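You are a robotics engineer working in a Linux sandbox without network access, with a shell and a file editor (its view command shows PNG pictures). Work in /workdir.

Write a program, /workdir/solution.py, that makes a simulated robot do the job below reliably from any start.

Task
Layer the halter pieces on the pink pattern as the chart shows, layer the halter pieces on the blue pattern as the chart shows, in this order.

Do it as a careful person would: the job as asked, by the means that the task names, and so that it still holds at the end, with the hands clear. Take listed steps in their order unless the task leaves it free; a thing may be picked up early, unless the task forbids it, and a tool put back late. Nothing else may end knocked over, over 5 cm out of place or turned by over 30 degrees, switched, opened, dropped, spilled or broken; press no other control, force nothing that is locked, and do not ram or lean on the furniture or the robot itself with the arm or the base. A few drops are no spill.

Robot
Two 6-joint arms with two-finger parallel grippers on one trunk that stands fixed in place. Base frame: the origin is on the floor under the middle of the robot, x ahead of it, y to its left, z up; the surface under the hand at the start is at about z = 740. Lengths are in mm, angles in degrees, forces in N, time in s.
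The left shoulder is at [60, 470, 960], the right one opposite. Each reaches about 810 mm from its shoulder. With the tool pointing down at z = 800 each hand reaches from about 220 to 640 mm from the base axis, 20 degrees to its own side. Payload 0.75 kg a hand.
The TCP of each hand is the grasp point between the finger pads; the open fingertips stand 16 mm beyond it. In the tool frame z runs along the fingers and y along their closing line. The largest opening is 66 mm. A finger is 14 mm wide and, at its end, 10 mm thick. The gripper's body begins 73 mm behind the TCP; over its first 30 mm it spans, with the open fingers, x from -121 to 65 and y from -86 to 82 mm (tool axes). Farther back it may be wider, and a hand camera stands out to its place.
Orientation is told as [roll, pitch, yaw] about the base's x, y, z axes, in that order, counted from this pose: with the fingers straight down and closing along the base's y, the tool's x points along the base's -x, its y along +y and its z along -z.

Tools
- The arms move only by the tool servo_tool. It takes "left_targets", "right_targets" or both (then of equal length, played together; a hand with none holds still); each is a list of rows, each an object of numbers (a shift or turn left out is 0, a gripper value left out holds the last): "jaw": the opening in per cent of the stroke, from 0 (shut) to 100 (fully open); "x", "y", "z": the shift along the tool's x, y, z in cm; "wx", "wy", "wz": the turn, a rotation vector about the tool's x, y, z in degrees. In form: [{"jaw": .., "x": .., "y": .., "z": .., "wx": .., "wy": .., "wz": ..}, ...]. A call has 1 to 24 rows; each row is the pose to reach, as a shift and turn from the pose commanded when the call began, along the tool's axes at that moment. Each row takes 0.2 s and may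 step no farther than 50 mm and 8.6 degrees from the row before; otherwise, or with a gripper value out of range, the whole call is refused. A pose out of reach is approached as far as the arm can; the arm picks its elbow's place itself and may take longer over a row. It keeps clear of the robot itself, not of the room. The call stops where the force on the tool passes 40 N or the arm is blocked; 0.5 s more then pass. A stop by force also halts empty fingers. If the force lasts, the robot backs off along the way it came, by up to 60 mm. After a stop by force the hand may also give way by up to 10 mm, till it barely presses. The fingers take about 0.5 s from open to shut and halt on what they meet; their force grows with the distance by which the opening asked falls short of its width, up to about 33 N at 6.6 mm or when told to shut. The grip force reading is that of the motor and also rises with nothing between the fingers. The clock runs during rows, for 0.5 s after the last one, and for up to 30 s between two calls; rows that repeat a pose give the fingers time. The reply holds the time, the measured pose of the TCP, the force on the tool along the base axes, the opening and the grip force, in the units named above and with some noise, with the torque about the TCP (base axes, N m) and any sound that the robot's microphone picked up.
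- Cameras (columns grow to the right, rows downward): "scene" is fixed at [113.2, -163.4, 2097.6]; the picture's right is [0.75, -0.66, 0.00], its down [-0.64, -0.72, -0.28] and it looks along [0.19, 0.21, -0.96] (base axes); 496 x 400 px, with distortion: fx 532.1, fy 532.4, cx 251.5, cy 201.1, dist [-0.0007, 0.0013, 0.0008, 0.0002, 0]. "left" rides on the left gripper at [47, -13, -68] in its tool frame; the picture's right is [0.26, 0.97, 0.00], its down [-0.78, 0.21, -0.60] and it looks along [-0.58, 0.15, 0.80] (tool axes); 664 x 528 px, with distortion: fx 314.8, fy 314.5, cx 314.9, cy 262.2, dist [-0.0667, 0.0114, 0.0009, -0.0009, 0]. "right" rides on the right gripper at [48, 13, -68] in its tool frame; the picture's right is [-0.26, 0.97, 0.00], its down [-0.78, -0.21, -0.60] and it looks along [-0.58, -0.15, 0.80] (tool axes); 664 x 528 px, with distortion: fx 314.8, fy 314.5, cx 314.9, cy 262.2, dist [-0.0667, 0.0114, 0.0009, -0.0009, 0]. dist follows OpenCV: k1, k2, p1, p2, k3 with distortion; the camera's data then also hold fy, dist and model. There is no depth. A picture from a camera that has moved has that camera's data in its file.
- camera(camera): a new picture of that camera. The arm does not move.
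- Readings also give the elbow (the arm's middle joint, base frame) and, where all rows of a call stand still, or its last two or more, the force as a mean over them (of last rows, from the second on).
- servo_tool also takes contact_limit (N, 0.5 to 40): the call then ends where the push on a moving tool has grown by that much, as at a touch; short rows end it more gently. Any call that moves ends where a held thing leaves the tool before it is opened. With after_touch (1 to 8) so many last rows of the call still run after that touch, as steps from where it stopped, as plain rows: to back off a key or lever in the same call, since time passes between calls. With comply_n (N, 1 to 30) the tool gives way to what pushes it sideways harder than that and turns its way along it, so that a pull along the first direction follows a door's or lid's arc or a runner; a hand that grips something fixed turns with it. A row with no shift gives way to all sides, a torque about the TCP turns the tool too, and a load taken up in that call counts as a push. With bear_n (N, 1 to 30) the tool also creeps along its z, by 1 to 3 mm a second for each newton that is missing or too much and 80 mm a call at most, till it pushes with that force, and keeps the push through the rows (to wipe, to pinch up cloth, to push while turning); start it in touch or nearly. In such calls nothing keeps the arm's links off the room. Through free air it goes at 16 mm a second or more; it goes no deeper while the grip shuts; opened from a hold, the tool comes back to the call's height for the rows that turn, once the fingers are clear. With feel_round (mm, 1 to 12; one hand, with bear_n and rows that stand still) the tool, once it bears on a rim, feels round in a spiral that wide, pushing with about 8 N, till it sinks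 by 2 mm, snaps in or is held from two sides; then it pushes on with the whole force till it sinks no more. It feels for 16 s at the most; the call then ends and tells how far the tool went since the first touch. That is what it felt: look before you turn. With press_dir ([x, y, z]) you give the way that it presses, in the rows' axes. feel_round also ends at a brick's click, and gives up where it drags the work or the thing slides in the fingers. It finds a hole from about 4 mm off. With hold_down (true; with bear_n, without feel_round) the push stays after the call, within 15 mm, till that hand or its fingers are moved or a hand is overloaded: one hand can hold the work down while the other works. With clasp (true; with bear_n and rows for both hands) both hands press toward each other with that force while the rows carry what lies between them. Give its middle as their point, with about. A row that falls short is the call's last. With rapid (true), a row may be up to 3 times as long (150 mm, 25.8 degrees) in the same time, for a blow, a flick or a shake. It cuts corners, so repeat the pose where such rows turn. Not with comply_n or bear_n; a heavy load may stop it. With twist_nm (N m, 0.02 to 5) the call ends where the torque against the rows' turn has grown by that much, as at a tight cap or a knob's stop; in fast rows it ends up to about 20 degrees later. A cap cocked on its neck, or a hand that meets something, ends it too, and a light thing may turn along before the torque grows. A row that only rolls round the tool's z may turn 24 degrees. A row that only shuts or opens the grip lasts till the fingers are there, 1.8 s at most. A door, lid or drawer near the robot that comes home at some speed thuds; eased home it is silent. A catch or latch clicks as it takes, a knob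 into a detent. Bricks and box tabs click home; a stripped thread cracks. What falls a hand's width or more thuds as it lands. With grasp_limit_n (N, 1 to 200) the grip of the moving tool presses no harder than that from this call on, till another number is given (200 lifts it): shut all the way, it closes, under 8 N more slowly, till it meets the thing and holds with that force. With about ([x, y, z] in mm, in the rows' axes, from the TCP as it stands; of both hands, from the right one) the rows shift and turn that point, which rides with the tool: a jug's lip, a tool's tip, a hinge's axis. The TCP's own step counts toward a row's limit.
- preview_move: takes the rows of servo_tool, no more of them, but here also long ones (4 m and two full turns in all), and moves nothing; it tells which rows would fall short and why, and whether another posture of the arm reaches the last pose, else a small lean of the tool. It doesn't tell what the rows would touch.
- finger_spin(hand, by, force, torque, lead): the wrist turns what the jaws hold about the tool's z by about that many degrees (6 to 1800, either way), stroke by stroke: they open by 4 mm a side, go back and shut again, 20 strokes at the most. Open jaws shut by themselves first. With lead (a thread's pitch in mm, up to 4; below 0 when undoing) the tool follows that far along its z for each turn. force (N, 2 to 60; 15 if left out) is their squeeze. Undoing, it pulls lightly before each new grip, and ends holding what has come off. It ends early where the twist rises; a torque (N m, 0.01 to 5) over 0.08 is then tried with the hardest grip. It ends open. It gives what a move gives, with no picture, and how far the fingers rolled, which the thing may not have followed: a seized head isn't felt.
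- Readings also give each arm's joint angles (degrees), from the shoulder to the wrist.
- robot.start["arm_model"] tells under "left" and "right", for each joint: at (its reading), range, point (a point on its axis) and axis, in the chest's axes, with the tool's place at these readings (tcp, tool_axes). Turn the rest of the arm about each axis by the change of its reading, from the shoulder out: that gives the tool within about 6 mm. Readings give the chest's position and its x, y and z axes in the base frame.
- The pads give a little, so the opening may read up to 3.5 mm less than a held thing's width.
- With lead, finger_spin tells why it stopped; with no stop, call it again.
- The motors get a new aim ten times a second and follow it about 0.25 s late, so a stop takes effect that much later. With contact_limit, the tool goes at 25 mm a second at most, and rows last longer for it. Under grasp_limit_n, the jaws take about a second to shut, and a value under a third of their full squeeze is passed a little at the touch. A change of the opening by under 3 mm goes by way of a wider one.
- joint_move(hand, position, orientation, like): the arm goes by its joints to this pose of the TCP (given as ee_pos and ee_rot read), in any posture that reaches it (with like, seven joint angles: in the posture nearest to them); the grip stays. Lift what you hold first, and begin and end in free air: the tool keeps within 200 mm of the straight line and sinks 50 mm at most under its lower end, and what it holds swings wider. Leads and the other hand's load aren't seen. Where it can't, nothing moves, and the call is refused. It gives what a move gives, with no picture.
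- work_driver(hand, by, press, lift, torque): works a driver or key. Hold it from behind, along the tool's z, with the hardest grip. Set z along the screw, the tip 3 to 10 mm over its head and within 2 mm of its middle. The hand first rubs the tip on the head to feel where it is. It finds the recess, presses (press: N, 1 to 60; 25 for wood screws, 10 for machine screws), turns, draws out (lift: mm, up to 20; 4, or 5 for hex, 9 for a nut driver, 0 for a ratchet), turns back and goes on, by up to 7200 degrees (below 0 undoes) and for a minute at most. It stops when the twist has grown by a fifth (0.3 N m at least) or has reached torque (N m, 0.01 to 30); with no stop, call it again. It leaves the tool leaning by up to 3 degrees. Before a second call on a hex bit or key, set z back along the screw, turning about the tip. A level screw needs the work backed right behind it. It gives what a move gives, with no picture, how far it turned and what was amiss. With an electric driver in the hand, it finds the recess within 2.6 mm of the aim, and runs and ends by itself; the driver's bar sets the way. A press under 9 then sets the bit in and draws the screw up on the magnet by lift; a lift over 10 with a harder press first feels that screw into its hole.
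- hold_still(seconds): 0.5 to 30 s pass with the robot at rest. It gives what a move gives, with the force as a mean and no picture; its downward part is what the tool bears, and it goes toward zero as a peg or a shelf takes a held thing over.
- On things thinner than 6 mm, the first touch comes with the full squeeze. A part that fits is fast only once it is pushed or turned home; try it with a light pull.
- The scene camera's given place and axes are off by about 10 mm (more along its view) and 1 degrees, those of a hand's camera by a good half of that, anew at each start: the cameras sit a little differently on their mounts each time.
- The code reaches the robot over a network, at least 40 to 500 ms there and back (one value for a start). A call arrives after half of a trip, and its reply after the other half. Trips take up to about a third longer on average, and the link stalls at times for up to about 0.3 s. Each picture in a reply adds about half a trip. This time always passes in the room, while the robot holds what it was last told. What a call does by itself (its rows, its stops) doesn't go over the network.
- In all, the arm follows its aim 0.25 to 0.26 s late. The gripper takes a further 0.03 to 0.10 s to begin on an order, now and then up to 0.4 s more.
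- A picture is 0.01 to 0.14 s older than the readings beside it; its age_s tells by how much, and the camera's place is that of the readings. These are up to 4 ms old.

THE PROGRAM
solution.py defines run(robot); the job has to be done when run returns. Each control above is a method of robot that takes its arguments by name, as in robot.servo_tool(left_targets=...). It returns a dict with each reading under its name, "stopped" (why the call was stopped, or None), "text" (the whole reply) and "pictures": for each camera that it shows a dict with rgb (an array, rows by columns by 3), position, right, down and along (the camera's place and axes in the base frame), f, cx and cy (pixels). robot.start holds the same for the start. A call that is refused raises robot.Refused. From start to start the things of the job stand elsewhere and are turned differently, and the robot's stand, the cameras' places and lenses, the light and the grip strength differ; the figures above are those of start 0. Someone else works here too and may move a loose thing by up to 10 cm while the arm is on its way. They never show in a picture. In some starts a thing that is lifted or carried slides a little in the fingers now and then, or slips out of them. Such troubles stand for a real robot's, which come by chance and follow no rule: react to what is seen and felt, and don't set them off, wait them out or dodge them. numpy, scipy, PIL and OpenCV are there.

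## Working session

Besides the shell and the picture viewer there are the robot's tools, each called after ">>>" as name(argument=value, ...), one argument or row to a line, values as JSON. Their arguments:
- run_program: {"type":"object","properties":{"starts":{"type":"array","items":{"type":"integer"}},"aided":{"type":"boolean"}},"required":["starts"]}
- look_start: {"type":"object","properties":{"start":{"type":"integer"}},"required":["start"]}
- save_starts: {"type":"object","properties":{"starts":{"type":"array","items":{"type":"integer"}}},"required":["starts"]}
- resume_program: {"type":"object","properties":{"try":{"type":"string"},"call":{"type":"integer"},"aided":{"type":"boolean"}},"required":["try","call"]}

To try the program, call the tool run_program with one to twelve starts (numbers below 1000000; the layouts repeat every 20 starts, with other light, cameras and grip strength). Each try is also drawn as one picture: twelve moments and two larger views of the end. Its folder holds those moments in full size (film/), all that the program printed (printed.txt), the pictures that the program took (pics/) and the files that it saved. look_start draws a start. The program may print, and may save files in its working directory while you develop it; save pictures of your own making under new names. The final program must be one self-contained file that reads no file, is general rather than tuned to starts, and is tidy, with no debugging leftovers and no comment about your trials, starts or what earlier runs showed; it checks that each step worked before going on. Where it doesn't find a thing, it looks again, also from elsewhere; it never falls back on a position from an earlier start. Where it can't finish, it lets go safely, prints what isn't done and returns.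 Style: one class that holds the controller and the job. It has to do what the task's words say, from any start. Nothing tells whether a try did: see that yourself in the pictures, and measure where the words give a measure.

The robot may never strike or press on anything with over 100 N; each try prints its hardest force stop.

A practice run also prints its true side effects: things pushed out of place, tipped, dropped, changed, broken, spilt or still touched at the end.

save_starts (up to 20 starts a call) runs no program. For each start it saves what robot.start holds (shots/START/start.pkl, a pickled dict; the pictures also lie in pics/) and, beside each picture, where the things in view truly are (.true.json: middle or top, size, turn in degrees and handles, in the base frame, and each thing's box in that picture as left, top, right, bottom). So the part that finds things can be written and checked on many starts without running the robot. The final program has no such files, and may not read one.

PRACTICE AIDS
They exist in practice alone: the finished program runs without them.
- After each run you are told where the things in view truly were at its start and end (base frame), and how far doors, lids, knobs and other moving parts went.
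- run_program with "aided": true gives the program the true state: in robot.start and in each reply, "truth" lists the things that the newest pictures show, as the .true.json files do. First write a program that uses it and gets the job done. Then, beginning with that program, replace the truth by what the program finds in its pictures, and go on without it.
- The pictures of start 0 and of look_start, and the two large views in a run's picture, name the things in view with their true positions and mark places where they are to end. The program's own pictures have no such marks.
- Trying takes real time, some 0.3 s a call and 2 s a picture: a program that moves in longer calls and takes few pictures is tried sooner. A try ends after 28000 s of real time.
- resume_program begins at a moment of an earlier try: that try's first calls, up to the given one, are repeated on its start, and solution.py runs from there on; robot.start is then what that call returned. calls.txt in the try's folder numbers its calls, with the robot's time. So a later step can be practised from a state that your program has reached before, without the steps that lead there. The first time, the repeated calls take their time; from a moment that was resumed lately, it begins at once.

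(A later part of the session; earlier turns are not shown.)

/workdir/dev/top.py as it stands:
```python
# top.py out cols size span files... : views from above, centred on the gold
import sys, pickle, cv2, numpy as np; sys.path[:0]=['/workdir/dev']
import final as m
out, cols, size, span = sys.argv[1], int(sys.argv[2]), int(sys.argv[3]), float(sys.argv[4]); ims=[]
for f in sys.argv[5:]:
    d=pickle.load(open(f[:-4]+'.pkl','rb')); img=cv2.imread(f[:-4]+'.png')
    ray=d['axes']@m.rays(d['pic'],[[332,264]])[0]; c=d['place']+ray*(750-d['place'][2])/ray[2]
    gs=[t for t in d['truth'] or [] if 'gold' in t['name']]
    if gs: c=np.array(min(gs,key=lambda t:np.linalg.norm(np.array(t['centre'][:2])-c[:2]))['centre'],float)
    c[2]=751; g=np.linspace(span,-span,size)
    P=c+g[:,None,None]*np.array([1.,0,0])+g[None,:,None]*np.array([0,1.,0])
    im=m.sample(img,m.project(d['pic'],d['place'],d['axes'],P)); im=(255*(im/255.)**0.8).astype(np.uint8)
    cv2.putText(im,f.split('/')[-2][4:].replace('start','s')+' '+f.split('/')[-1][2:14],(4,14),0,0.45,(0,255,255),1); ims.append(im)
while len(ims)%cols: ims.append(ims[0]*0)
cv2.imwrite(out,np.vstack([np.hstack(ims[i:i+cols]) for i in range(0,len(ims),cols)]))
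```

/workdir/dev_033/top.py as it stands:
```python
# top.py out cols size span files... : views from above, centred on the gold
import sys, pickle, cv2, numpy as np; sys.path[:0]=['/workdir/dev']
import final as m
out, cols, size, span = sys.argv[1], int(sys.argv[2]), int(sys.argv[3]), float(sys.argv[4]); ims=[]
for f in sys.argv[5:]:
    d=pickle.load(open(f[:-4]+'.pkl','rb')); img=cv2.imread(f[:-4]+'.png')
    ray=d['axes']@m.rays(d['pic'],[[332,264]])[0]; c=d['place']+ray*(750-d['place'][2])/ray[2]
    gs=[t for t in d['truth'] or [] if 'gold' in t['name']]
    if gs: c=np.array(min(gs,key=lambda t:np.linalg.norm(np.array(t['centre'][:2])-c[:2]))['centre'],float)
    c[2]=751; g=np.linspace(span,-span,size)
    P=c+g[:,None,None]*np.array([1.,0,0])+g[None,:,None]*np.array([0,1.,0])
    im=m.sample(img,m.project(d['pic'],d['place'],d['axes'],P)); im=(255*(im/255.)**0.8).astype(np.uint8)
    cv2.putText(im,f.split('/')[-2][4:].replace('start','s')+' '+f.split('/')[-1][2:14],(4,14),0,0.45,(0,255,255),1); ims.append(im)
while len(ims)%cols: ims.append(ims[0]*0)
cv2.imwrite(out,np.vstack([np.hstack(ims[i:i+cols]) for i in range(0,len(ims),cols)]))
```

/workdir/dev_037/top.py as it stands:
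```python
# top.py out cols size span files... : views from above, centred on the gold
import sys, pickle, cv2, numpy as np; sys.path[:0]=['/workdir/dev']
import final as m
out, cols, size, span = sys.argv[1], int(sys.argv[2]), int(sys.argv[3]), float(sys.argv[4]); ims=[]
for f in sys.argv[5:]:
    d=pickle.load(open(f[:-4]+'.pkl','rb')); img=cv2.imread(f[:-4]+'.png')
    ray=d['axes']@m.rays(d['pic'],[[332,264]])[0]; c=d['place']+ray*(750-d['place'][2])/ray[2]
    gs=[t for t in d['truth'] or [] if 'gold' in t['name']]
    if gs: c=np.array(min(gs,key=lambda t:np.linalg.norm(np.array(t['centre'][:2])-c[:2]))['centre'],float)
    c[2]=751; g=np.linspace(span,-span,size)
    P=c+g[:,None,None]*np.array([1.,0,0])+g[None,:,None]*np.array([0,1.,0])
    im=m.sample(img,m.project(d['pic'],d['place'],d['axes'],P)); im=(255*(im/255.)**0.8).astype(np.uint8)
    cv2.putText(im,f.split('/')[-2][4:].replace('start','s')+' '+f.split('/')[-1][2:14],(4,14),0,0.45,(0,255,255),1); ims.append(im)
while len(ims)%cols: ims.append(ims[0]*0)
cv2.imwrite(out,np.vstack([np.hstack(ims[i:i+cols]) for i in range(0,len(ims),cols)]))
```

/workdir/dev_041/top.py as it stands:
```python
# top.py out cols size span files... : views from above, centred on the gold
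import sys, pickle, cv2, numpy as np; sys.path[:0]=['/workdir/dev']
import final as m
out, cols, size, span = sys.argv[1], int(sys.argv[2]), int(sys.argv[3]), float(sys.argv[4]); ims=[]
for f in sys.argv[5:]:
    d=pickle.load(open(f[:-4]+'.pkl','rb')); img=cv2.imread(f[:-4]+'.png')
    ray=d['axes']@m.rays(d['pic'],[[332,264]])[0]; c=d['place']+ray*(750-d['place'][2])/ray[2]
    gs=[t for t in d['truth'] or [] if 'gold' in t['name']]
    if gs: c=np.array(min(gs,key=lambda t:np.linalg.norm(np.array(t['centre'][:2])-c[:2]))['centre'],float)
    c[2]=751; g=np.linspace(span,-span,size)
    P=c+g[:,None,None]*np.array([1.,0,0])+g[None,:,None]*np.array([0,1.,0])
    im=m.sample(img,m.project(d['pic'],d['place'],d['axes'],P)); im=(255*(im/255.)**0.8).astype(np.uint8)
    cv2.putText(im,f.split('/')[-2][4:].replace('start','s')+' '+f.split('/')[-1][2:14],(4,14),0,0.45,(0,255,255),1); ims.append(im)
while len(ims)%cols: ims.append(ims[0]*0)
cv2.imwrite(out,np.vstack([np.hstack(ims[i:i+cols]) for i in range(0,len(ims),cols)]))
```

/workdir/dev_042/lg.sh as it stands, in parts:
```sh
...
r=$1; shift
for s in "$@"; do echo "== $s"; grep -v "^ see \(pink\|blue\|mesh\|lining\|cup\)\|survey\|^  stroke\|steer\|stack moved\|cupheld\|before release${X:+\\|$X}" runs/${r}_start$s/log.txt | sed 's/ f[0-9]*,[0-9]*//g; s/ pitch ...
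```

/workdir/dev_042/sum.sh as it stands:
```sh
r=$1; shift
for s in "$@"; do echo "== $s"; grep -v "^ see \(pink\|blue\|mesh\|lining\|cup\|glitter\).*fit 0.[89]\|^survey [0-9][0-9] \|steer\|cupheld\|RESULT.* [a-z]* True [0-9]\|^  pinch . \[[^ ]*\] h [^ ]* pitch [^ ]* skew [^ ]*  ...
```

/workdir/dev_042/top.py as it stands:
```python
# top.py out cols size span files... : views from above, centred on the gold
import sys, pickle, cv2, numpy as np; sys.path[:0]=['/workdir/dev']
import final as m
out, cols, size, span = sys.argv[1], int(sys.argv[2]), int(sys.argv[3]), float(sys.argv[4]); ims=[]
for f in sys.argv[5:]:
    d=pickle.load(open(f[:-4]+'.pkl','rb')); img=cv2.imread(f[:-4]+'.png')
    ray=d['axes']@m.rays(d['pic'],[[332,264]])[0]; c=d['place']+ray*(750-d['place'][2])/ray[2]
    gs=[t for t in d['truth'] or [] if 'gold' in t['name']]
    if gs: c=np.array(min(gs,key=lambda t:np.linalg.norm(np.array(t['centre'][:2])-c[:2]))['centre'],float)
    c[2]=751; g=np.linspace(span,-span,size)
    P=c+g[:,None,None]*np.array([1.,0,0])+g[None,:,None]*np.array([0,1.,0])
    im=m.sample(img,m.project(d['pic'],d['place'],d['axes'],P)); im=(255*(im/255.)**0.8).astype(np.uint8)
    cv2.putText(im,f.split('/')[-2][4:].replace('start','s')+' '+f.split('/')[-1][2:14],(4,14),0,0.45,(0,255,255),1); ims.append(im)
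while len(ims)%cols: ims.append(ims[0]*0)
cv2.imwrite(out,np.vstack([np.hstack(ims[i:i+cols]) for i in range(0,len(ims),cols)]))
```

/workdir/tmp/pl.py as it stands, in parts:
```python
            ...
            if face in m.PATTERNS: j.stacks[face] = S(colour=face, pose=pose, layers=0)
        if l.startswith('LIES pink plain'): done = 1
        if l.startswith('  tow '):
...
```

>>> run_program(
  starts=[1,3,4,5,6,8,9,10,11,13,14,17],
)

```text
start 1: the program ran to its end; ended at 487 s after 270 calls; force stops 3, the hardest at 40 N; side effects: none; picture: runs/043_start1/film.png
truly, at the start (base frame, mm): gold piece middle [330.0, 316.0, 750.0]; gold piece middle [505.0, -30.0, 750.0]; mesh piece middle [471.0, 143.0, 750.0]; mesh piece middle [294.0, -376.0, 750.0]; lining piece middle [295.0, -30.0, 750.0]; lining piece middle [470.0, -203.0, 750.0]; triangle cup middle [476.0, 316.0, 763.0]; triangle cup middle [476.0, -376.0, 763.0]; pink pattern middle [312.0, 143.0, 751.0], turned -90.0 degrees; blue pattern middle [312.0, -203.0, 751.0], turned -90.0 degrees; green work board middle [400.0, -30.0, 744.0], turned -90.0 degrees; black thumb nut middle [715.0, -230.0, 1175.0], turned -90.0 degrees; black thumb nut middle [715.0, -290.0, 1175.0], turned -90.0 degrees; chart middle [754.0, -207.0, 873.0], turned -85.0 degrees; winder bed middle [760.0, -30.0, 1200.0], turned -90.0 degrees
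truly, at the end (base frame, mm): gold piece middle [335.0, 331.0, 750.0]; gold piece middle [505.0, -30.0, 750.0]; mesh piece middle [471.0, 143.0, 750.0]; mesh piece middle [294.0, -376.0, 750.0]; lining piece middle [295.0, -30.0, 750.0]; lining piece middle [471.0, -203.0, 750.0]; triangle cup middle [476.0, 316.0, 763.0]; triangle cup middle [476.0, -376.0, 763.0]; pink pattern middle [311.0, 132.0, 751.0], turned -91.0 degrees; blue pattern middle [312.0, -203.0, 751.0], turned -90.0 degrees; green work board middle [400.0, -30.0, 744.0], turned -90.0 degrees; skirt on a hanger middle [548.0, -775.0, 1092.0], turned -178.0 degrees; black thumb nut middle [715.0, -290.0, 1175.0], turned -90.0 degrees

start 3: the program ran to its end; ended at 459 s after 239 calls; force stops 2, the hardest at 40 N; side effects: none; picture: runs/043_start3/film.png
truly, at the start (base frame, mm): gold piece middle [330.0, 316.0, 750.0]; gold piece middle [505.0, -30.0, 750.0]; mesh piece middle [471.0, 143.0, 750.0]; mesh piece middle [294.0, -376.0, 750.0]; lining piece middle [295.0, -30.0, 750.0]; lining piece middle [470.0, -203.0, 750.0]; triangle cup middle [476.0, 316.0, 763.0]; triangle cup middle [476.0, -376.0, 763.0]; pink pattern middle [312.0, 143.0, 751.0], turned -90.0 degrees; blue pattern middle [312.0, -203.0, 751.0], turned -90.0 degrees; green work board middle [400.0, -30.0, 744.0], turned -90.0 degrees; black thumb nut middle [715.0, -230.0, 1175.0], turned -90.0 degrees; black thumb nut middle [715.0, -290.0, 1175.0], turned -90.0 degrees
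truly, at the end (base frame, mm): gold piece middle [297.0, 150.0, 758.0]; gold piece middle [505.0, -30.0, 750.0]; mesh piece middle [471.0, 143.0, 750.0]; mesh piece middle [294.0, -376.0, 750.0]; lining piece middle [295.0, -30.0, 750.0]; lining piece middle [471.0, -203.0, 750.0]; triangle cup middle [476.0, 316.0, 763.0]; triangle cup middle [476.0, -376.0, 763.0]; pink pattern middle [308.0, 145.0, 751.0], turned -88.0 degrees; blue pattern middle [312.0, -203.0, 751.0], turned -90.0 degrees; green work board middle [400.0, -30.0, 744.0], turned -90.0 degrees; skirt on a hanger middle [548.0, -775.0, 1092.0], turned -178.0 degrees

start 4: the program ran to its end; ended at 463 s after 242 calls; force stops 5, the hardest at 40 N; side effects: none; picture: runs/043_start4/film.png
truly, at the start (base frame, mm): gold piece middle [330.0, 316.0, 750.0]; gold piece middle [505.0, -30.0, 750.0]; mesh piece middle [471.0, 143.0, 750.0]; mesh piece middle [294.0, -376.0, 750.0]; lining piece middle [295.0, -30.0, 750.0]; lining piece middle [470.0, -203.0, 750.0]; triangle cup middle [476.0, 316.0, 763.0]; triangle cup middle [476.0, -376.0, 763.0]; pink pattern middle [312.0, 143.0, 751.0], turned -90.0 degrees; blue pattern middle [312.0, -203.0, 751.0], turned -90.0 degrees; green work board middle [400.0, -30.0, 744.0], turned -90.0 degrees; black thumb nut middle [715.0, -230.0, 1175.0], turned -90.0 degrees
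truly, at the end (base frame, mm): gold piece middle [378.0, 285.0, 759.0]; gold piece middle [505.0, -30.0, 750.0]; mesh piece middle [471.0, 143.0, 750.0]; mesh piece middle [294.0, -376.0, 750.0]; lining piece middle [295.0, -30.0, 750.0]; lining piece middle [471.0, -203.0, 750.0]; triangle cup middle [476.0, 316.0, 763.0]; triangle cup middle [476.0, -376.0, 763.0]; pink pattern middle [312.0, 143.0, 751.0], turned -90.0 degrees; blue pattern middle [312.0, -203.0, 751.0], turned -90.0 degrees; green work board middle [400.0, -30.0, 744.0], turned -90.0 degrees; skirt on a hanger middle [548.0, -775.0, 1092.0], turned -178.0 degrees

start 5: the program ran to its end; ended at 455 s after 258 calls; force stops 2, the hardest at 40 N; side effects: none; picture: runs/043_start5/film.png
truly, at the start (base frame, mm): gold piece middle [329.0, 316.0, 750.0]; gold piece middle [505.0, -30.0, 750.0]; mesh piece middle [471.0, 143.0, 750.0]; mesh piece middle [295.0, -376.0, 750.0]; lining piece middle [295.0, -30.0, 750.0]; lining piece middle [471.0, -203.0, 750.0]; triangle cup middle [476.0, 316.0, 763.0]; triangle cup middle [476.0, -376.0, 763.0]; pink pattern middle [312.0, 143.0, 751.0], turned -90.0 degrees; blue pattern middle [312.0, -203.0, 751.0], turned -90.0 degrees; green work board middle [400.0, -30.0, 744.0], turned -90.0 degrees; black thumb nut middle [715.0, -230.0, 1175.0], turned -90.0 degrees
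truly, at the end (base frame, mm): gold piece middle [398.0, 420.0, 751.0]; gold piece middle [545.0, 0.0, 754.0]; mesh piece middle [471.0, 143.0, 750.0]; mesh piece middle [295.0, -376.0, 750.0]; lining piece middle [295.0, -30.0, 750.0]; lining piece middle [471.0, -203.0, 750.0]; triangle cup middle [476.0, 316.0, 763.0]; triangle cup middle [476.0, -376.0, 763.0]; pink pattern middle [312.0, 143.0, 751.0], turned -90.0 degrees; blue pattern middle [312.0, -203.0, 751.0], turned -90.0 degrees; green work board middle [400.0, -30.0, 744.0], turned -90.0 degrees; skirt on a hanger middle [548.0, -775.0, 1092.0], turned -178.0 degrees

start 6: the program ran to its end; ended at 502 s after 259 calls; force stops 3, the hardest at 40 N; side effects: none; picture: runs/043_start6/film.png
truly, at the start (base frame, mm): gold piece middle [330.0, 316.0, 750.0]; gold piece middle [505.0, -30.0, 750.0]; mesh piece middle [471.0, 143.0, 750.0]; mesh piece middle [294.0, -376.0, 750.0]; lining piece middle [295.0, -30.0, 750.0]; lining piece middle [470.0, -203.0, 750.0]; triangle cup middle [476.0, 316.0, 763.0]; triangle cup middle [476.0, -376.0, 763.0]; pink pattern middle [312.0, 143.0, 751.0], turned -90.0 degrees; blue pattern middle [312.0, -203.0, 751.0], turned -90.0 degrees; green work board middle [400.0, -30.0, 744.0], turned -90.0 degrees
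truly, at the end (base frame, mm): gold piece middle [293.0, 152.0, 754.0]; gold piece middle [506.0, -30.0, 750.0]; mesh piece middle [471.0, 143.0, 750.0]; mesh piece middle [295.0, -376.0, 750.0]; lining piece middle [295.0, -30.0, 750.0]; lining piece middle [471.0, -203.0, 750.0]; triangle cup middle [476.0, 316.0, 763.0]; triangle cup middle [476.0, -376.0, 763.0]; pink pattern middle [308.0, 152.0, 751.0], turned -85.0 degrees; blue pattern middle [312.0, -203.0, 751.0], turned -90.0 degrees; green work board middle [400.0, -30.0, 744.0], turned -90.0 degrees; skirt on a hanger middle [548.0, -775.0, 1092.0], turned -178.0 degrees

start 8: the program ran to its end; ended at 443 s after 243 calls; force stops 3, the hardest at 40 N; side effects: none; picture: runs/043_start8/film.png
truly, at the start (base frame, mm): gold piece middle [329.0, 316.0, 750.0]; gold piece middle [505.0, -30.0, 750.0]; mesh piece middle [471.0, 143.0, 750.0]; mesh piece middle [295.0, -376.0, 750.0]; lining piece middle [295.0, -30.0, 750.0]; lining piece middle [471.0, -203.0, 750.0]; triangle cup middle [476.0, 316.0, 763.0]; triangle cup middle [476.0, -376.0, 763.0]; pink pattern middle [312.0, 143.0, 751.0], turned -90.0 degrees; blue pattern middle [312.0, -203.0, 751.0], turned -90.0 degrees; green work board middle [400.0, -30.0, 744.0], turned -90.0 degrees; empty bobbin middle [715.0, 150.0, 1175.0], turned -90.0 degrees; brass thumb nut middle [715.0, 205.0, 1175.0], turned -90.0 degrees; black thumb nut middle [715.0, -230.0, 1175.0], turned -90.0 degrees; tension spring middle [715.0, 260.0, 1177.0], turned -90.0 degrees; black thumb nut middle [715.0, -290.0, 1175.0], turned -90.0 degrees
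truly, at the end (base frame, mm): gold piece middle [308.0, 338.0, 750.0]; gold piece middle [505.0, -30.0, 750.0]; mesh piece middle [471.0, 143.0, 750.0]; mesh piece middle [295.0, -376.0, 750.0]; lining piece middle [295.0, -30.0, 750.0]; lining piece middle [471.0, -203.0, 750.0]; triangle cup middle [476.0, 316.0, 763.0]; triangle cup middle [476.0, -376.0, 763.0]; pink pattern middle [312.0, 143.0, 751.0], turned -90.0 degrees; blue pattern middle [312.0, -203.0, 751.0], turned -90.0 degrees; green work board middle [400.0, -30.0, 744.0], turned -90.0 degrees; skirt on a hanger middle [548.0, -775.0, 1092.0], turned -178.0 degrees

start 9: the program ran to its end; ended at 397 s after 209 calls; force stops 4, the hardest at 46 N; side effects: none; picture: runs/043_start9/film.png
truly, at the start (base frame, mm): gold piece middle [330.0, 316.0, 750.0]; gold piece middle [505.0, -30.0, 750.0]; mesh piece middle [471.0, 143.0, 750.0]; mesh piece middle [294.0, -376.0, 750.0]; lining piece middle [295.0, -30.0, 750.0]; lining piece middle [470.0, -203.0, 750.0]; triangle cup middle [476.0, 316.0, 763.0]; triangle cup middle [476.0, -376.0, 763.0]; pink pattern middle [312.0, 143.0, 751.0], turned -90.0 degrees; blue pattern middle [312.0, -203.0, 751.0], turned -90.0 degrees; green work board middle [400.0, -30.0, 744.0], turned -90.0 degrees; empty bobbin middle [715.0, 150.0, 1175.0], turned -90.0 degrees
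truly, at the end (base frame, mm): gold piece middle [295.0, 141.0, 755.0]; gold piece middle [505.0, -30.0, 750.0]; mesh piece middle [471.0, 143.0, 750.0]; mesh piece middle [294.0, -376.0, 750.0]; lining piece middle [295.0, -30.0, 750.0]; lining piece middle [471.0, -203.0, 750.0]; triangle cup middle [476.0, 316.0, 763.0]; triangle cup middle [476.0, -376.0, 763.0]; pink pattern middle [312.0, 143.0, 751.0], turned -90.0 degrees; blue pattern middle [312.0, -203.0, 751.0], turned -90.0 degrees; green work board middle [400.0, -30.0, 744.0], turned -90.0 degrees; skirt on a hanger middle [548.0, -775.0, 1092.0], turned -178.0 degrees

start 10: the program ran to its end; ended at 408 s after 231 calls; force stops 3, the hardest at 40 N; side effects: none; picture: runs/043_start10/film.png
truly, at the start (base frame, mm): gold piece middle [330.0, 316.0, 750.0]; gold piece middle [505.0, -30.0, 750.0]; mesh piece middle [471.0, 143.0, 750.0]; mesh piece middle [294.0, -376.0, 750.0]; lining piece middle [295.0, -30.0, 750.0]; lining piece middle [470.0, -203.0, 750.0]; triangle cup middle [476.0, 316.0, 763.0]; triangle cup middle [476.0, -376.0, 763.0]; pink pattern middle [312.0, 143.0, 751.0], turned -90.0 degrees; blue pattern middle [312.0, -203.0, 751.0], turned -90.0 degrees; green work board middle [400.0, -30.0, 744.0], turned -90.0 degrees; empty bobbin middle [715.0, 150.0, 1175.0], turned -90.0 degrees; brass thumb nut middle [715.0, 205.0, 1175.0], turned -90.0 degrees; chart middle [723.0, -211.0, 873.0], turned -88.0 degrees
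truly, at the end (base frame, mm): gold piece middle [295.0, 140.0, 754.0]; gold piece middle [505.0, -30.0, 750.0]; mesh piece middle [471.0, 143.0, 750.0]; mesh piece middle [294.0, -376.0, 750.0]; lining piece middle [295.0, -30.0, 750.0]; lining piece middle [471.0, -203.0, 750.0]; triangle cup middle [476.0, 316.0, 763.0]; triangle cup middle [476.0, -376.0, 763.0]; pink pattern middle [311.0, 144.0, 751.0], turned -89.0 degrees; blue pattern middle [312.0, -203.0, 751.0], turned -90.0 degrees; green work board middle [400.0, -30.0, 744.0], turned -90.0 degrees; skirt on a hanger middle [548.0, -775.0, 1092.0], turned -178.0 degrees

start 11: the program ran to its end; ended at 415 s after 224 calls; force stops 4, the hardest at 40 N; side effects: none; picture: runs/043_start11/film.png
truly, at the start (base frame, mm): gold piece middle [330.0, 316.0, 750.0]; gold piece middle [505.0, -30.0, 750.0]; mesh piece middle [471.0, 143.0, 750.0]; mesh piece middle [294.0, -376.0, 750.0]; lining piece middle [295.0, -30.0, 750.0]; lining piece middle [470.0, -203.0, 750.0]; triangle cup middle [476.0, 316.0, 763.0]; triangle cup middle [476.0, -376.0, 763.0]; pink pattern middle [312.0, 143.0, 751.0], turned -90.0 degrees; blue pattern middle [312.0, -203.0, 751.0], turned -90.0 degrees; green work board middle [400.0, -30.0, 744.0], turned -90.0 degrees; black thumb nut middle [715.0, -230.0, 1175.0], turned -90.0 degrees
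truly, at the end (base frame, mm): gold piece middle [290.0, 145.0, 754.0]; gold piece middle [505.0, -30.0, 750.0]; mesh piece middle [471.0, 143.0, 750.0]; mesh piece middle [294.0, -376.0, 750.0]; lining piece middle [295.0, -30.0, 750.0]; lining piece middle [471.0, -203.0, 750.0]; triangle cup middle [476.0, 316.0, 763.0]; triangle cup middle [476.0, -376.0, 763.0]; pink pattern middle [310.0, 151.0, 751.0], turned -86.0 degrees; blue pattern middle [312.0, -203.0, 751.0], turned -90.0 degrees; green work board middle [400.0, -30.0, 744.0], turned -90.0 degrees; skirt on a hanger middle [548.0, -775.0, 1092.0], turned -178.0 degrees

start 13: the program ran to its end; ended at 419 s after 223 calls; force stops 2, the hardest at 40 N; side effects: none; picture: runs/043_start13/film.png
truly, at the start (base frame, mm): gold piece middle [330.0, 316.0, 750.0]; gold piece middle [505.0, -30.0, 750.0]; mesh piece middle [471.0, 143.0, 750.0]; mesh piece middle [294.0, -376.0, 750.0]; lining piece middle [295.0, -30.0, 750.0]; lining piece middle [470.0, -203.0, 750.0]; triangle cup middle [476.0, 316.0, 763.0]; triangle cup middle [476.0, -376.0, 763.0]; pink pattern middle [312.0, 143.0, 751.0], turned -90.0 degrees; blue pattern middle [312.0, -203.0, 751.0], turned -90.0 degrees; green work board middle [400.0, -30.0, 744.0], turned -90.0 degrees
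truly, at the end (base frame, mm): gold piece middle [297.0, 139.0, 755.0]; gold piece middle [505.0, -30.0, 750.0]; mesh piece middle [471.0, 143.0, 750.0]; mesh piece middle [294.0, -376.0, 750.0]; lining piece middle [295.0, -30.0, 750.0]; lining piece middle [471.0, -203.0, 750.0]; triangle cup middle [476.0, 316.0, 763.0]; triangle cup middle [476.0, -376.0, 763.0]; pink pattern middle [312.0, 144.0, 751.0], turned -89.0 degrees; blue pattern middle [312.0, -203.0, 751.0], turned -90.0 degrees; green work board middle [400.0, -30.0, 744.0], turned -90.0 degrees; skirt on a hanger middle [548.0, -775.0, 1092.0], turned -178.0 degrees

start 14: the program ran to its end; ended at 492 s after 257 calls; force stops 5, the hardest at 40 N; side effects: none; picture: runs/043_start14/film.png
truly, at the start (base frame, mm): gold piece middle [329.0, 316.0, 750.0]; gold piece middle [505.0, -30.0, 750.0]; mesh piece middle [471.0, 143.0, 750.0]; mesh piece middle [295.0, -376.0, 750.0]; lining piece middle [295.0, -30.0, 750.0]; lining piece middle [471.0, -203.0, 750.0]; triangle cup middle [476.0, 316.0, 763.0]; triangle cup middle [476.0, -376.0, 763.0]; pink pattern middle [312.0, 143.0, 751.0], turned -90.0 degrees; blue pattern middle [312.0, -203.0, 751.0], turned -90.0 degrees; green work board middle [400.0, -30.0, 744.0], turned -90.0 degrees; black thumb nut middle [715.0, -230.0, 1175.0], turned -90.0 degrees; black thumb nut middle [715.0, -290.0, 1175.0], turned -90.0 degrees
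truly, at the end (base frame, mm): gold piece middle [291.0, 143.0, 757.0]; gold piece middle [505.0, -30.0, 750.0]; mesh piece middle [471.0, 143.0, 750.0]; mesh piece middle [295.0, -376.0, 750.0]; lining piece middle [295.0, -30.0, 750.0]; lining piece middle [471.0, -203.0, 750.0]; triangle cup middle [476.0, 316.0, 763.0]; triangle cup middle [476.0, -376.0, 763.0]; pink pattern middle [310.0, 147.0, 751.0], turned -87.0 degrees; blue pattern middle [312.0, -203.0, 751.0], turned -90.0 degrees; green work board middle [400.0, -30.0, 744.0], turned -90.0 degrees; skirt on a hanger middle [548.0, -775.0, 1092.0], turned -178.0 degrees

start 17: the program ran to its end; ended at 499 s after 273 calls; force stops 6, the hardest at 40 N; side effects: none; picture: runs/043_start17/film.png
truly, at the start (base frame, mm): gold piece middle [329.0, 316.0, 750.0]; gold piece middle [505.0, -30.0, 750.0]; mesh piece middle [471.0, 143.0, 750.0]; mesh piece middle [295.0, -376.0, 750.0]; lining piece middle [295.0, -30.0, 750.0]; lining piece middle [471.0, -203.0, 750.0]; triangle cup middle [476.0, 316.0, 763.0]; triangle cup middle [476.0, -376.0, 763.0]; pink pattern middle [312.0, 143.0, 751.0], turned -90.0 degrees; blue pattern middle [312.0, -203.0, 751.0], turned -90.0 degrees; green work board middle [400.0, -30.0, 744.0], turned -90.0 degrees; chart middle [743.0, -188.0, 873.0], turned -83.0 degrees
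truly, at the end (base frame, mm): gold piece middle [297.0, 138.0, 754.0]; gold piece middle [505.0, -30.0, 750.0]; mesh piece middle [471.0, 143.0, 750.0]; mesh piece middle [295.0, -376.0, 750.0]; lining piece middle [295.0, -30.0, 750.0]; lining piece middle [471.0, -203.0, 750.0]; triangle cup middle [476.0, 316.0, 763.0]; triangle cup middle [476.0, -376.0, 763.0]; pink pattern middle [312.0, 141.0, 751.0], turned -90.0 degrees; blue pattern middle [312.0, -203.0, 751.0], turned -90.0 degrees; green work board middle [400.0, -30.0, 744.0], turned -90.0 degrees; skirt on a hanger middle [548.0, -775.0, 1092.0], turned -178.0 degrees
```

```bash
cd /workdir; for s in 1 3 4 5 6 8 9 10 11 13 14 17; do echo "== $s"; grep -v "see pink\|survey\|see glitter.*fit 0.9" runs/043_start$s/log.txt | sed 's/ pitch 0.0 skew -\?0.0//; s/ lands . stops .//; s/ rim [0-9.]*//; s/<run_path>.//; s/ top [0-9]*//; s/ corner//; s/ cost.*//; s/ f whole//; s/\], \[/|/g; s/\[\[//; s/\]\]//; s/  */ /g; s/ choice / /; s/ true .*pic/ pic/; s/ facing//; s/LIES pink plain/LIES/; s/see plain l \[.*\] [^ ]* fit/see/; s/ t[0-9]* pic/ p/' | cut -c1-110 | tr '\n' ';' | sed 's/; see/\n see/g'; echo; done
```

```text
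== 1
 see glitter l [309.6 314.4] -180.0 fit 0.88 p 3; tow flip l 0 -1 bend 48.0; pinch l [-6.] h 0.7 o 1.3 +0.5/1.3
 see 0.97 p 7; tow home l -1 1 bend -46.3; home 8.5; pinch l [-9.7] h 0.5 o 2.2 +1.2/2.4; end C;LIES -3, -4|1, -2|0, 4 0.57 0.84 ptp 0.6 pic 14
 see 0.77 p 15; tow shift l 0 1 bend 96.0; narrow 24; pinch l [-7.1] h 1.1 o 1.6 +0.6/1.6
 see 0.91 p 19; tow home l -1 1 bend -90.4; home 8.5; pinch l [-7.9] h 0.2 o 1.5 -0.6/1.5; end C;LIES -4, -15|4, -4|-3, 0 0.64 0.78 ptp 2.5 pic 26
 see 0.81 p 27; tow shift l 0 1 bend 96.0; narrow 18; nopinch -1.3/0.1 30.1;TROUBLE GiveUp: the fingers got no firm hold of the gold piece
 see 0.89 p 30; tow shift l 0 1 bend 108.0; nopinch -2.4/0.6 30.3;TROUBLE GiveUp: the fingers got no firm hold of the gold piece
 see 0.93 p 33; tow shift l 1 -1 bend -60.0; narrow 18; pinch l [-8.7] h 1.1 o 1.7 -2.2/1.7; stack moved [ -1.6 -11.8] -0.9 0.68
 see 0.72 p 37; tow shift l 1 1 bend 48.0; pinch l [-6.2] h 0.6 o 1.5 -0.3/1.5;
== 3
 tow flip l 0 -1 bend 48.0; pinch l [-5.1] h 1.1 o 1.7 +1.4/1.7
 see 0.98 p 7; tow home l -1 1 bend -48.4; home 10.0; pinch l [-11.5] h 0.6 o 1.6 +1.5/2.5; end B;LIES -3, -2|0, -1|0, 3 0.60 0.82 ptp 0.4 pic 14
 see 0.83 p 15; tow shift l 0 -1 bend 108.0; narrow 24; there [-3.3 -2. ] f 0.56 0.58; pinch l [-9.2] h 1.6 o 1.9 -2.7/1.9; s -7, -17|0, 0|-1, 2 [0.97, 0.99, 0.96]
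 see 0.58 p 19; tow home l -1 1 bend -104.1; home 8.5; pinch l [-9.6] h 0.8 o 1.7 +1.1/1.7; end A;LIES -3, -2|1, -2|1, 1 0.65 0.88 ptp 2.2 pic 25
 see 0.86 p 26; tow shift l 0 1 bend 96.0; narrow 24; pinch l [-6.6] h 1.4 o 1.9 +0.1/1.8; stack moved [-3.5 2. ] 1.6 0.87
 see 0.73 p 30; tow shift l 1 1 bend -24.0; pinch l [-6.8] h 0.6 o 1.5 +0.3/1.5
 see 0.81 p 34; tow home l -1 1 bend -79.3; home 8.5; pinch l [-10.7] h 0.8 o 1.7 +2.2/1.7; end A;LIES -2, -3|8, 1|12, 11 0.44 0.36 ptp 14.0 pic 40;
== 4
 tow flip l 0 -1 bend 48.0; pinch l [-8.] h 0.6 o 2.0 -1.5/2.0
 see 0.95 p 7; tow home l -1 1 bend -37.9; home 10.0; pinch l [-11.] h 0.3 o 2.0 +1.0/2.0; end C;LIES -4, -11|2, -5|1, 9 0.49 0.66 ptp 8.0 pic 14; s 0, 18|3, -9|0, -2 [0.5, 0.69, 0.99]
 see 0.56 p 15; tow shift l 1 1 bend 60.0; narrow 24; there [-0.8 0.5] f 0.70 0.84; pinch l [-5.8] h 0.9 o 2.4 -0.7/2.7
 see 0.75 p 19; tow shift l 0 -1 bend 48.0; there [-4.3 -2.5] f 0.90 1.00; pinch l [-7.] h 0.3 o 2.0 -0.5/2.0; s -6, 6|1, 27|-5, 23 [0.41, 0.65, 0.62]
 see 0.20 p 23; tow shift l 0 -1 bend -24.0; there [-6.6 -2.7] f 0.56 0.67; pinch l [-5.9] h 0.3 o 1.9 +0.6/1.9; s -11, -1|-1, -1|-36, 54 [0.52, 0.66, 0.52]
 see 0.34 p 27; tow shift l 0 1 bend 0.0; there [-0.8 0.9] f 0.49 0.58; pinch l [-7.3] h 0.2 o 1.8 +0.8/1.8; s 1, -19|43, -62|-3, 0 [0.48, 0.51, 0.85]
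 see 0.32 p 31; tow shift l -1 1 bend 0.0; there [ 6.2 -2.2] f 0.68 0.84; pinch l [-5.5] h 0.0 o 1.6 -1.0/1.6;
== 5
 tow flip l 0 -1 bend 48.0; pinch l [-6.] h 0.4 o 1.6 +0.5/1.6
 see 0.97 p 7; tow home l -1 1 bend -46.4; home 10.0; pinch l [-8.8] h -0.1 o 1.9 -1.2/1.9; end B;LIES -4, -4|-1, -6|1, 1 0.51 0.44 ptp 8.3 pic 14; s -8, -9|0, -2|-10, 6 [0.98, 0.99, 0.42]
 see 0.55 p 15; tow shift l 0 1 bend 96.0; narrow 24; pinch l [-7.2] h 0.6 o 1.8 +0.7/6.0; s 17, -22|0, 0|-2, 1 [0.46, 0.99, 0.76]
 see 0.53 p 19; tow shift l 1 1 bend -12.0; pinch l [-8.3] h 0.3 o 1.8 +1.8/1.8; s -22, -8|25, -17|-2, 20 [0.98, 0.36, 0.82]
 see 0.24 p 23; tow shift l 0 1 bend -24.0; pinch l [-6.8] h 0.0 o 1.9 +0.3/1.9; s 0, -57|20, -22|-6, -4 [0.87, 0.67, 0.73]
 see 0.12 p 27; UNROLL 0;TROUBLE GiveUp: the gold piece is not where it was
 see glitter l [490.8 -29.1] 179.7 fit 0.89 p 31; tow flip r 0 -1 bend 36.0; pinch r [-6.] h 2.7 o 2.3 +0.5/2.3; s -40, -60|2, 1|0, 1 [0.19, 0.99, 0.99]
 see 0.48 p 35; UNROLL 0;
== 6
 tow flip l 0 -1 bend 48.0; pinch l [-6.3] h 0.4 o 1.7 +0.2/1.7
 see 0.95 p 7; tow home l -1 1 bend -49.3; home 8.5; pinch l [-9.2] h 0.3 o 1.6 +0.7/1.6; end A;LIES 2, -4|7, 2|0, 4 0.81 0.96 ptp 0.9 pic 13
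 see 0.91 p 14; tow shift l 0 1 bend 108.0; narrow 24; pinch l [-4.2] h -0.0 o 1.7 -2.3/3.5; stack moved [-1.4 5.3] 0.6 0.85
 see 0.89 p 18; tow home l -1 1 bend -99.2; home 8.5; pinch l [-8.8] h 0.5 o 1.2 +0.3/1.2; end B;LIES -1, -9|4, -3|-1, 2 0.66 0.86 ptp 0.4 pic 25
 see 0.77 p 26; tow shift l 0 1 bend 108.0; narrow 18; pinch l [-5.1] h 1.1 o 1.8 -1.4/1.8
 see 0.84 p 30; tow home l -1 1 bend -97.7; home 8.5; pinch l [-9.9] h 0.7 o 1.3 +1.4/1.3; end A;LIES 1, -4|6, 1|2, 4 0.70 0.90 ptp 0.8 pic 36
 see 0.89 p 37; tow shift l 0 1 bend 96.0; narrow 24; pinch l [-6.5] h 0.7 o 1.5 -0.0/1.5; stack moved [-2.7 3.8] 4.2 0.85
 see 0.82 p 41; tow home l -1 1 bend -95.1; home 10.0; pinch l [-10.1] h 1.1 o 1.4 +0.1/1.4; end A;LIES 0, 0|3, 2|2, 4 0.75 0.96 ptp 0.6 pic 47;
== 8
 tow flip l 0 -1 bend 48.0; pinch l [-6.] h 1.7 o 1.6 +0.5/1.6
 see 0.97 p 7; tow home l -1 1 bend -49.3; home 8.5; pinch l [-6.8] h 1.5 o 1.8 -1.7/1.8; end B;LIES -5, -5|0, -1|-3, 6 0.57 0.60 ptp 3.7 pic 14; s -4, -3|-1, -2|0, 5 [0.97, 0.99, 0.66]
 see 0.61 p 15; tow shift l 0 1 bend 108.0; narrow 18; pinch l [-5.4] h 2.1 o 1.5 -1.1/7.3
 see 0.90 p 19; tow home l -1 1 bend -105.5; home 8.5; pinch l [-8.6] h 1.8 o 1.5 +0.1/1.5; end C;LIES -11, 0|0, -7|3, -4 0.50 0.87 ptp 1.1 pic 26; s -8, -9|10, -2|-2, 1 [0.95, 0.99, 0.85]
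 see 0.47 p 27; tow shift l 0 1 bend 84.0; narrow 24; pinch l [-6.9] h 1.4 o 1.5 +0.4/1.5
 see 0.91 p 31; tow home l -1 1 bend -83.6; home 8.5; pinch l [-7.8] h 1.7 o 1.5 -0.7/1.5; end B;LIES -4, -10|1, -3|-2, 1 0.65 0.82 ptp 2.2 pic 38
 see 0.82 p 39; tow shift l 0 1 bend 108.0; narrow 18; pinch l [-4.5] h 2.6 o 1.7 -2.0/2.0;
== 9
 tow flip l 0 -1 bend 48.0; GRIPSTOP stopped in row 1 (left hand): the force on the tool passed its limit at 46 N (the readings are from ; pinch l [-7.8] h 0.6 o 1.9 -1.3/1.9
 see 0.98 p 7; tow home l -1 1 bend -51.1; home 10.0; pinch l [-10.3] h 0.4 o 1.6 +0.3/1.6; end A;LIES 1, -1|2, -3|5, 0 0.67 0.93 ptp 0.5 pic 13
 see 0.91 p 14; tow shift l 0 -1 bend 108.0; narrow 24; there [-3.5 -1.7] f 0.57 0.58; pinch l [-5.5] h 1.2 o 1.4 +1.0/1.4
 see 0.81 p 18; tow home l -1 1 bend -105.3; home 10.0; pinch l [-11.9] h 0.4 o 1.6 +1.9/1.2; end B;LIES -1, -3|3, -1|3, 3 0.62 0.90 ptp 1.2 pic 25
 see 0.81 p 26; tow shift l 0 1 bend 96.0; narrow 18; pinch l [-4.6] h 1.3 o 1.8 -1.9/2.3
 see 0.90 p 30; tow home l -1 1 bend -94.7; home 10.0; pinch l [-10.5] h 0.6 o 1.7 +0.5/1.7; end B;LIES -1, -8|4, -1|0, 3 0.65 0.89 ptp 1.5 pic 37;
== 10
 tow flip l 0 -1 bend 48.0; pinch l [-5.7] h -0.4 o 1.9 +0.8/1.9
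 see 0.97 p 7; tow home l -1 1 bend -49.3; home 10.0; pinch l [-8.6] h -0.2 o 1.5 -1.4/1.5; end B;LIES -4, -5|-1, -5|8, 0 0.49 0.63 ptp 8.3 pic 14; s -5, -5|0, -3|5, 2 [0.98, 0.99, 0.68]
 see 0.50 p 15; tow shift l 0 1 bend 96.0; narrow 24; pinch l [-6.3] h 0.1 o 1.7 -0.2/1.7
 see 0.87 p 19; tow home l -1 1 bend -90.5; home 10.0; pinch l [-11.5] h -0.0 o 1.5 +1.5/1.5; end B;LIES -3, -4|0, -4|7, 5 0.51 0.57 ptp 7.3 pic 26; s -3, -3|-2, -7|7, 4 [0.98, 0.99, 0.58]
 see 0.42 p 27; tow shift l 0 1 bend 96.0; narrow 24; pinch l [-7.5] h 0.7 o 1.6 +1.0/1.6; s -4, -9|0, 0|0, 1 [0.88, 0.97, 0.98]
 see 0.60 p 31; tow home l -1 1 bend -90.1; home 10.0; pinch l [-8.3] h -0.4 o 1.5 -1.7/1.5; end A;LIES -1, -4|0, -5|3, -2 0.70 0.85 ptp 0.6 pic 37;
== 11
 tow flip l 0 -1 bend 48.0; pinch l [-5.5] h -0.4 o 1.6 +1.0/1.5
 see 0.98 p 7; tow home l -1 1 bend -47.1; home 8.5; pinch l [-5.1] h -0.6 o 1.6 -3.4/1.6; end C;LIES -11, 8|-17, -8|0, -2 0.72 0.81 ptp 0.2 pic 14
 see 0.83 p 15; tow shift l 0 1 bend 72.0; narrow 24; pinch l [-5.6] h -0.6 o 1.7 -0.9/1.7
 see 0.92 p 19; tow home l -1 1 bend -79.6; home 8.5; pinch l [-9.] h -0.2 o 1.6 +0.5/1.6; end B;LIES -4, -9|0, -5|-1, -3 0.74 0.82 ptp 1.8 pic 26
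 see 0.88 p 27; tow shift l 0 1 bend 96.0; narrow 24; pinch l [-6.4] h -0.5 o 1.6 -0.1/6.1; stack moved [-2.2 8.6] 4.3 0.83; s 14, -11|0, 0|-1, 4 [0.45, 0.99, 0.98]
 see 0.58 p 31; tow home l -1 1 bend -91.3; home 10.0; pinch l [-8.3] h -0.1 o 1.7 -1.7/1.7; end B;LIES -4, -13|3, -3|-8, 0 0.73 0.86 ptp 0.7 pic 38;
== 13
 tow flip l 0 -1 bend 48.0; pinch l [-9.5] h 0.6 o 1.9 -3.0/1.9; s -18, -67|1, 0|0, 0 [0.46, 0.98, 1.0]
 see 0.63 p 7; UNROLL 0
 see 0.93 p 9; tow home l -1 1 bend -39.9; home 8.5; pinch l [-7.5] h 0.5 o 1.6 -1.0/1.5; end B;LIES -5, -4|-1, -5|0, 2 0.48 0.32 ptp 9.5 pic 16; s -4, -4|-1, -7|0, 1 [0.98, 0.99, 0.26]
 see 0.36 p 17; tow shift l 0 1 bend 108.0; narrow 18; pinch l [-3.2] h 1.3 o 1.9 -3.3/1.9
 see 0.84 p 21; tow home l -1 1 bend -103.5; home 8.5; pinch l [-8.8] h 0.6 o 1.5 +0.3/1.5; end B;LIES 1, -6|6, -1|5, 3 0.59 0.84 ptp 3.8 pic 28
 see 0.74 p 29; tow shift l 0 1 bend 108.0; narrow 18; pinch l [-4.9] h 0.2 o 1.8 -1.6/1.8
 see 0.89 p 33; tow home l -1 1 bend -102.8; home 8.5; pinch l [-8.1] h 0.8 o 1.5 -0.4/1.5; end C;LIES 0, -4|2, -5|4, -2 0.70 0.83 ptp 0.8 pic 40;
== 14
 tow flip l 0 -1 bend 48.0; pinch l [-6.4] h 0.1 o 1.7 +0.1/1.7
 see 0.98 p 7; tow home l -1 1 bend -51.5; home 10.0; pinch l [-10.1] h 0.2 o 1.4 +0.1/1.4; end B;LIES -6, -6|-5, -9|-3, 7 0.47 0.55 ptp 9.6 pic 14; s -3, -3|-1, -6|0, 10 [0.98, 0.99, 0.51]
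 see 0.50 p 15; tow shift l 0 1 bend 96.0; narrow 18; pinch l [-4.4] h 0.4 o 1.5 -2.1/1.5
 see 0.92 p 19; tow home l -1 1 bend -94.8; home 10.0; pinch l [-7.9] h 0.1 o 1.8 -2.1/1.8; end B;LIES -4, -10|-1, -6|3, -2 0.51 0.57 ptp 5.5 pic 26; s -3, -4|-1, -4|7, 2 [0.96, 0.99, 0.71]
 see 0.55 p 27; tow shift l 0 1 bend 96.0; narrow 24; pinch l [-6.2] h -0.2 o 1.4 -0.3/1.4; stack moved [-2. 3.9] 2.9 0.85; s 2, -2|0, 0|0, 1 [0.58, 0.99, 0.97]
 see 0.61 p 31; tow shift l 1 1 bend -12.0; pinch l [-6.4] h 0.0 o 1.4 -0.1/1.4
 see 0.83 p 35; tow home l -1 1 bend -77.6; home 10.0; pinch l [-9.4] h -0.2 o 1.6 -0.6/1.6; end C;LIES -6, -5|-3, -9|2, 2 0.46 0.43 ptp 8.7 pic 42;
== 17
 tow flip l 0 -1 bend 48.0; pinch l [-7.8] h -0.1 o 1.8 -1.3/1.8
 see 0.97 p 7; tow home l -1 1 bend -45.2; home 10.0; pinch l [-10.5] h -0.1 o 1.6 +0.5/1.6; end B;LIES -4, -4|-1, -5|8, 0 0.48 0.59 ptp 7.9 pic 14; s -5, -5|0, -4|6, 3 [0.97, 0.99, 0.59]
 see 0.49 p 15; tow shift l 0 1 bend 96.0; narrow 18; pinch l [-4.3] h 0.9 o 1.2 -2.2/1.2
 see 0.91 p 19; tow home l -1 1 bend -95.2; home 10.0; pinch l [-10.5] h 0.0 o 1.5 +0.5/1.5; end C;LIES -4, -6|-1, -5|1, -1 0.64 0.84 ptp 2.4 pic 26
 see 0.83 p 27; tow shift l 0 1 bend 96.0; narrow 24; pinch l [-5.6] h -0.4 o 1.4 -0.9/1.4
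 see 0.93 p 31; tow home l -1 1 bend -93.6; home 8.5; pinch l [-7.1] h 0.3 o 1.8 -1.4/1.8; end B;LIES -3, -15|6, -2|-3, 3 0.62 0.77 ptp 2.0 pic 38
 see 0.75 p 39; tow shift l 0 1 bend 108.0; narrow 24; pinch l [-5.6] h -0.4 o 1.6 -0.9/1.6
 see 0.94 p 43; tow home l -1 1 bend -103.7; home 10.0; pinch l [-8.7] h 0.3 o 1.6 -1.3/1.6; end B;LIES 1, -14|9, -3|-1, 0 0.70 0.95 ptp 2.6 pic 50;
```

```bash
cd /workdir; cat > dev/wsheet.py <<'E'
import sys,glob,cv2,numpy as np
rows=[]
for spec in sys.argv[2:]:
    s,n=spec.split(':'); n=int(n); d=f'runs/043_start{s}'
    fs=[f for k in range(n-4,n) for f in glob.glob(f'{d}/w_{k:03d}_*.png')]
    ims=[]
    for f in fs:
        im=cv2.imread(f)[60:400,130:510]; im=(255*(im/255.)**0.7).astype(np.uint8); im=cv2.resize(im,(304,272),interpolation=cv2.INTER_AREA); cv2.putText(im,s+' '+f.split('/')[-1][2:-4],(4,14),0,0.45,(0,255,255),1); ims.append(im)
    while len(ims)<4: ims.append(ims[0]*0)
    im=cv2.imread(glob.glob(f'{d}/x_{n:03d}_*.png')[0])[160:500,140:520]; ims.append(cv2.resize((255*(im/255.)**0.7).astype(np.uint8),(304,272),interpolation=cv2.INTER_AREA))
    rows.append(np.hstack(ims))
cv2.imwrite(sys.argv[1],np.vstack(rows))
E
python dev/wsheet.py tmp/a.png 3:40 4:14 10:14 6:47 13:40
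```

```text
(no output)
```

View /workdir/tmp/a.png

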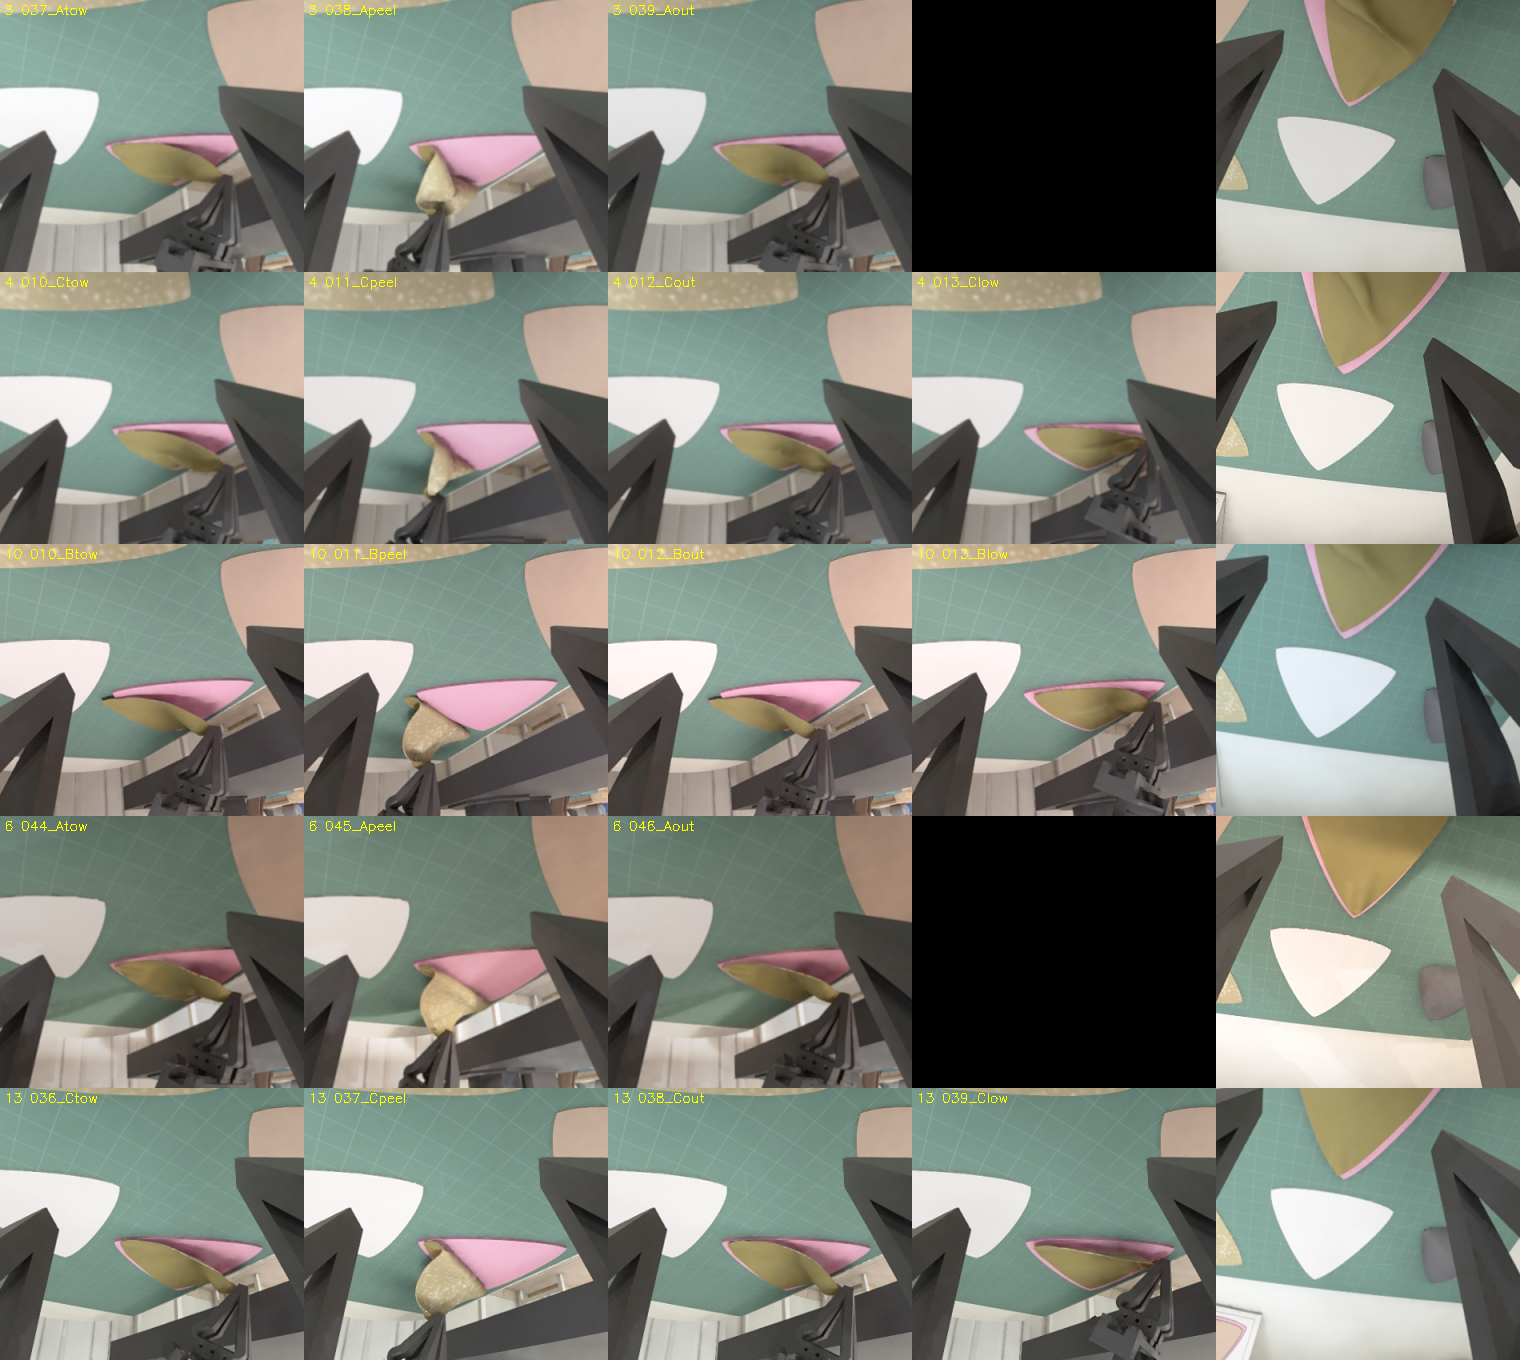

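```bash
cd /workdir; cat > dev/wsheet.py <<'E'
import sys,glob,cv2,numpy as np,os
rows=[]; W,H=375,250
for spec in sys.argv[2:]:
    s,n=spec.split(':'); n=int(n); d=f'runs/043_start{s}'
    fs=[f for k in range(n-4,n) for f in glob.glob(f'{d}/w_{k:03d}_*.png')][:3]
    ims=[]
    for f in fs:
        im=cv2.imread(f)[200:360,220:460][::-1,::-1]; im=(255*(im/255.)**0.7).astype(np.uint8); im=cv2.resize(im,(W,H),interpolation=cv2.INTER_CUBIC); cv2.putText(im,s+' '+f.split('/')[-1][2:-4],(4,H-6),0,0.5,(0,255,255),1); ims.append(im)
    os.system(f"python dev/top.py tmp/b.png 1 {H} 110 {glob.glob(f'{d}/x_{n:03d}_*.png')[0]}"); ims.append(cv2.imread('tmp/b.png'))
    rows.append(np.hstack(ims))
cv2.imwrite(sys.argv[1],np.vstack(rows))
E
sed -i 's/^    if gs: c=.*/    if d["stacks"] and "stack" in f: c=np.r_[min((v["pose"][:2] for v in d["stacks"].values()),key=lambda p:np.linalg.norm(p-c[:2])),751]\n    elif gs: c=np.array(min(gs,key=lambda t:np.linalg.norm(np.array(t["centre"][:2])-c[:2]))["centre"],float)/' dev/top.py
python dev/wsheet.py tmp/a.png 3:40 4:14 14:42 3:25 6:13 9:13
```

```text
(no output)
```

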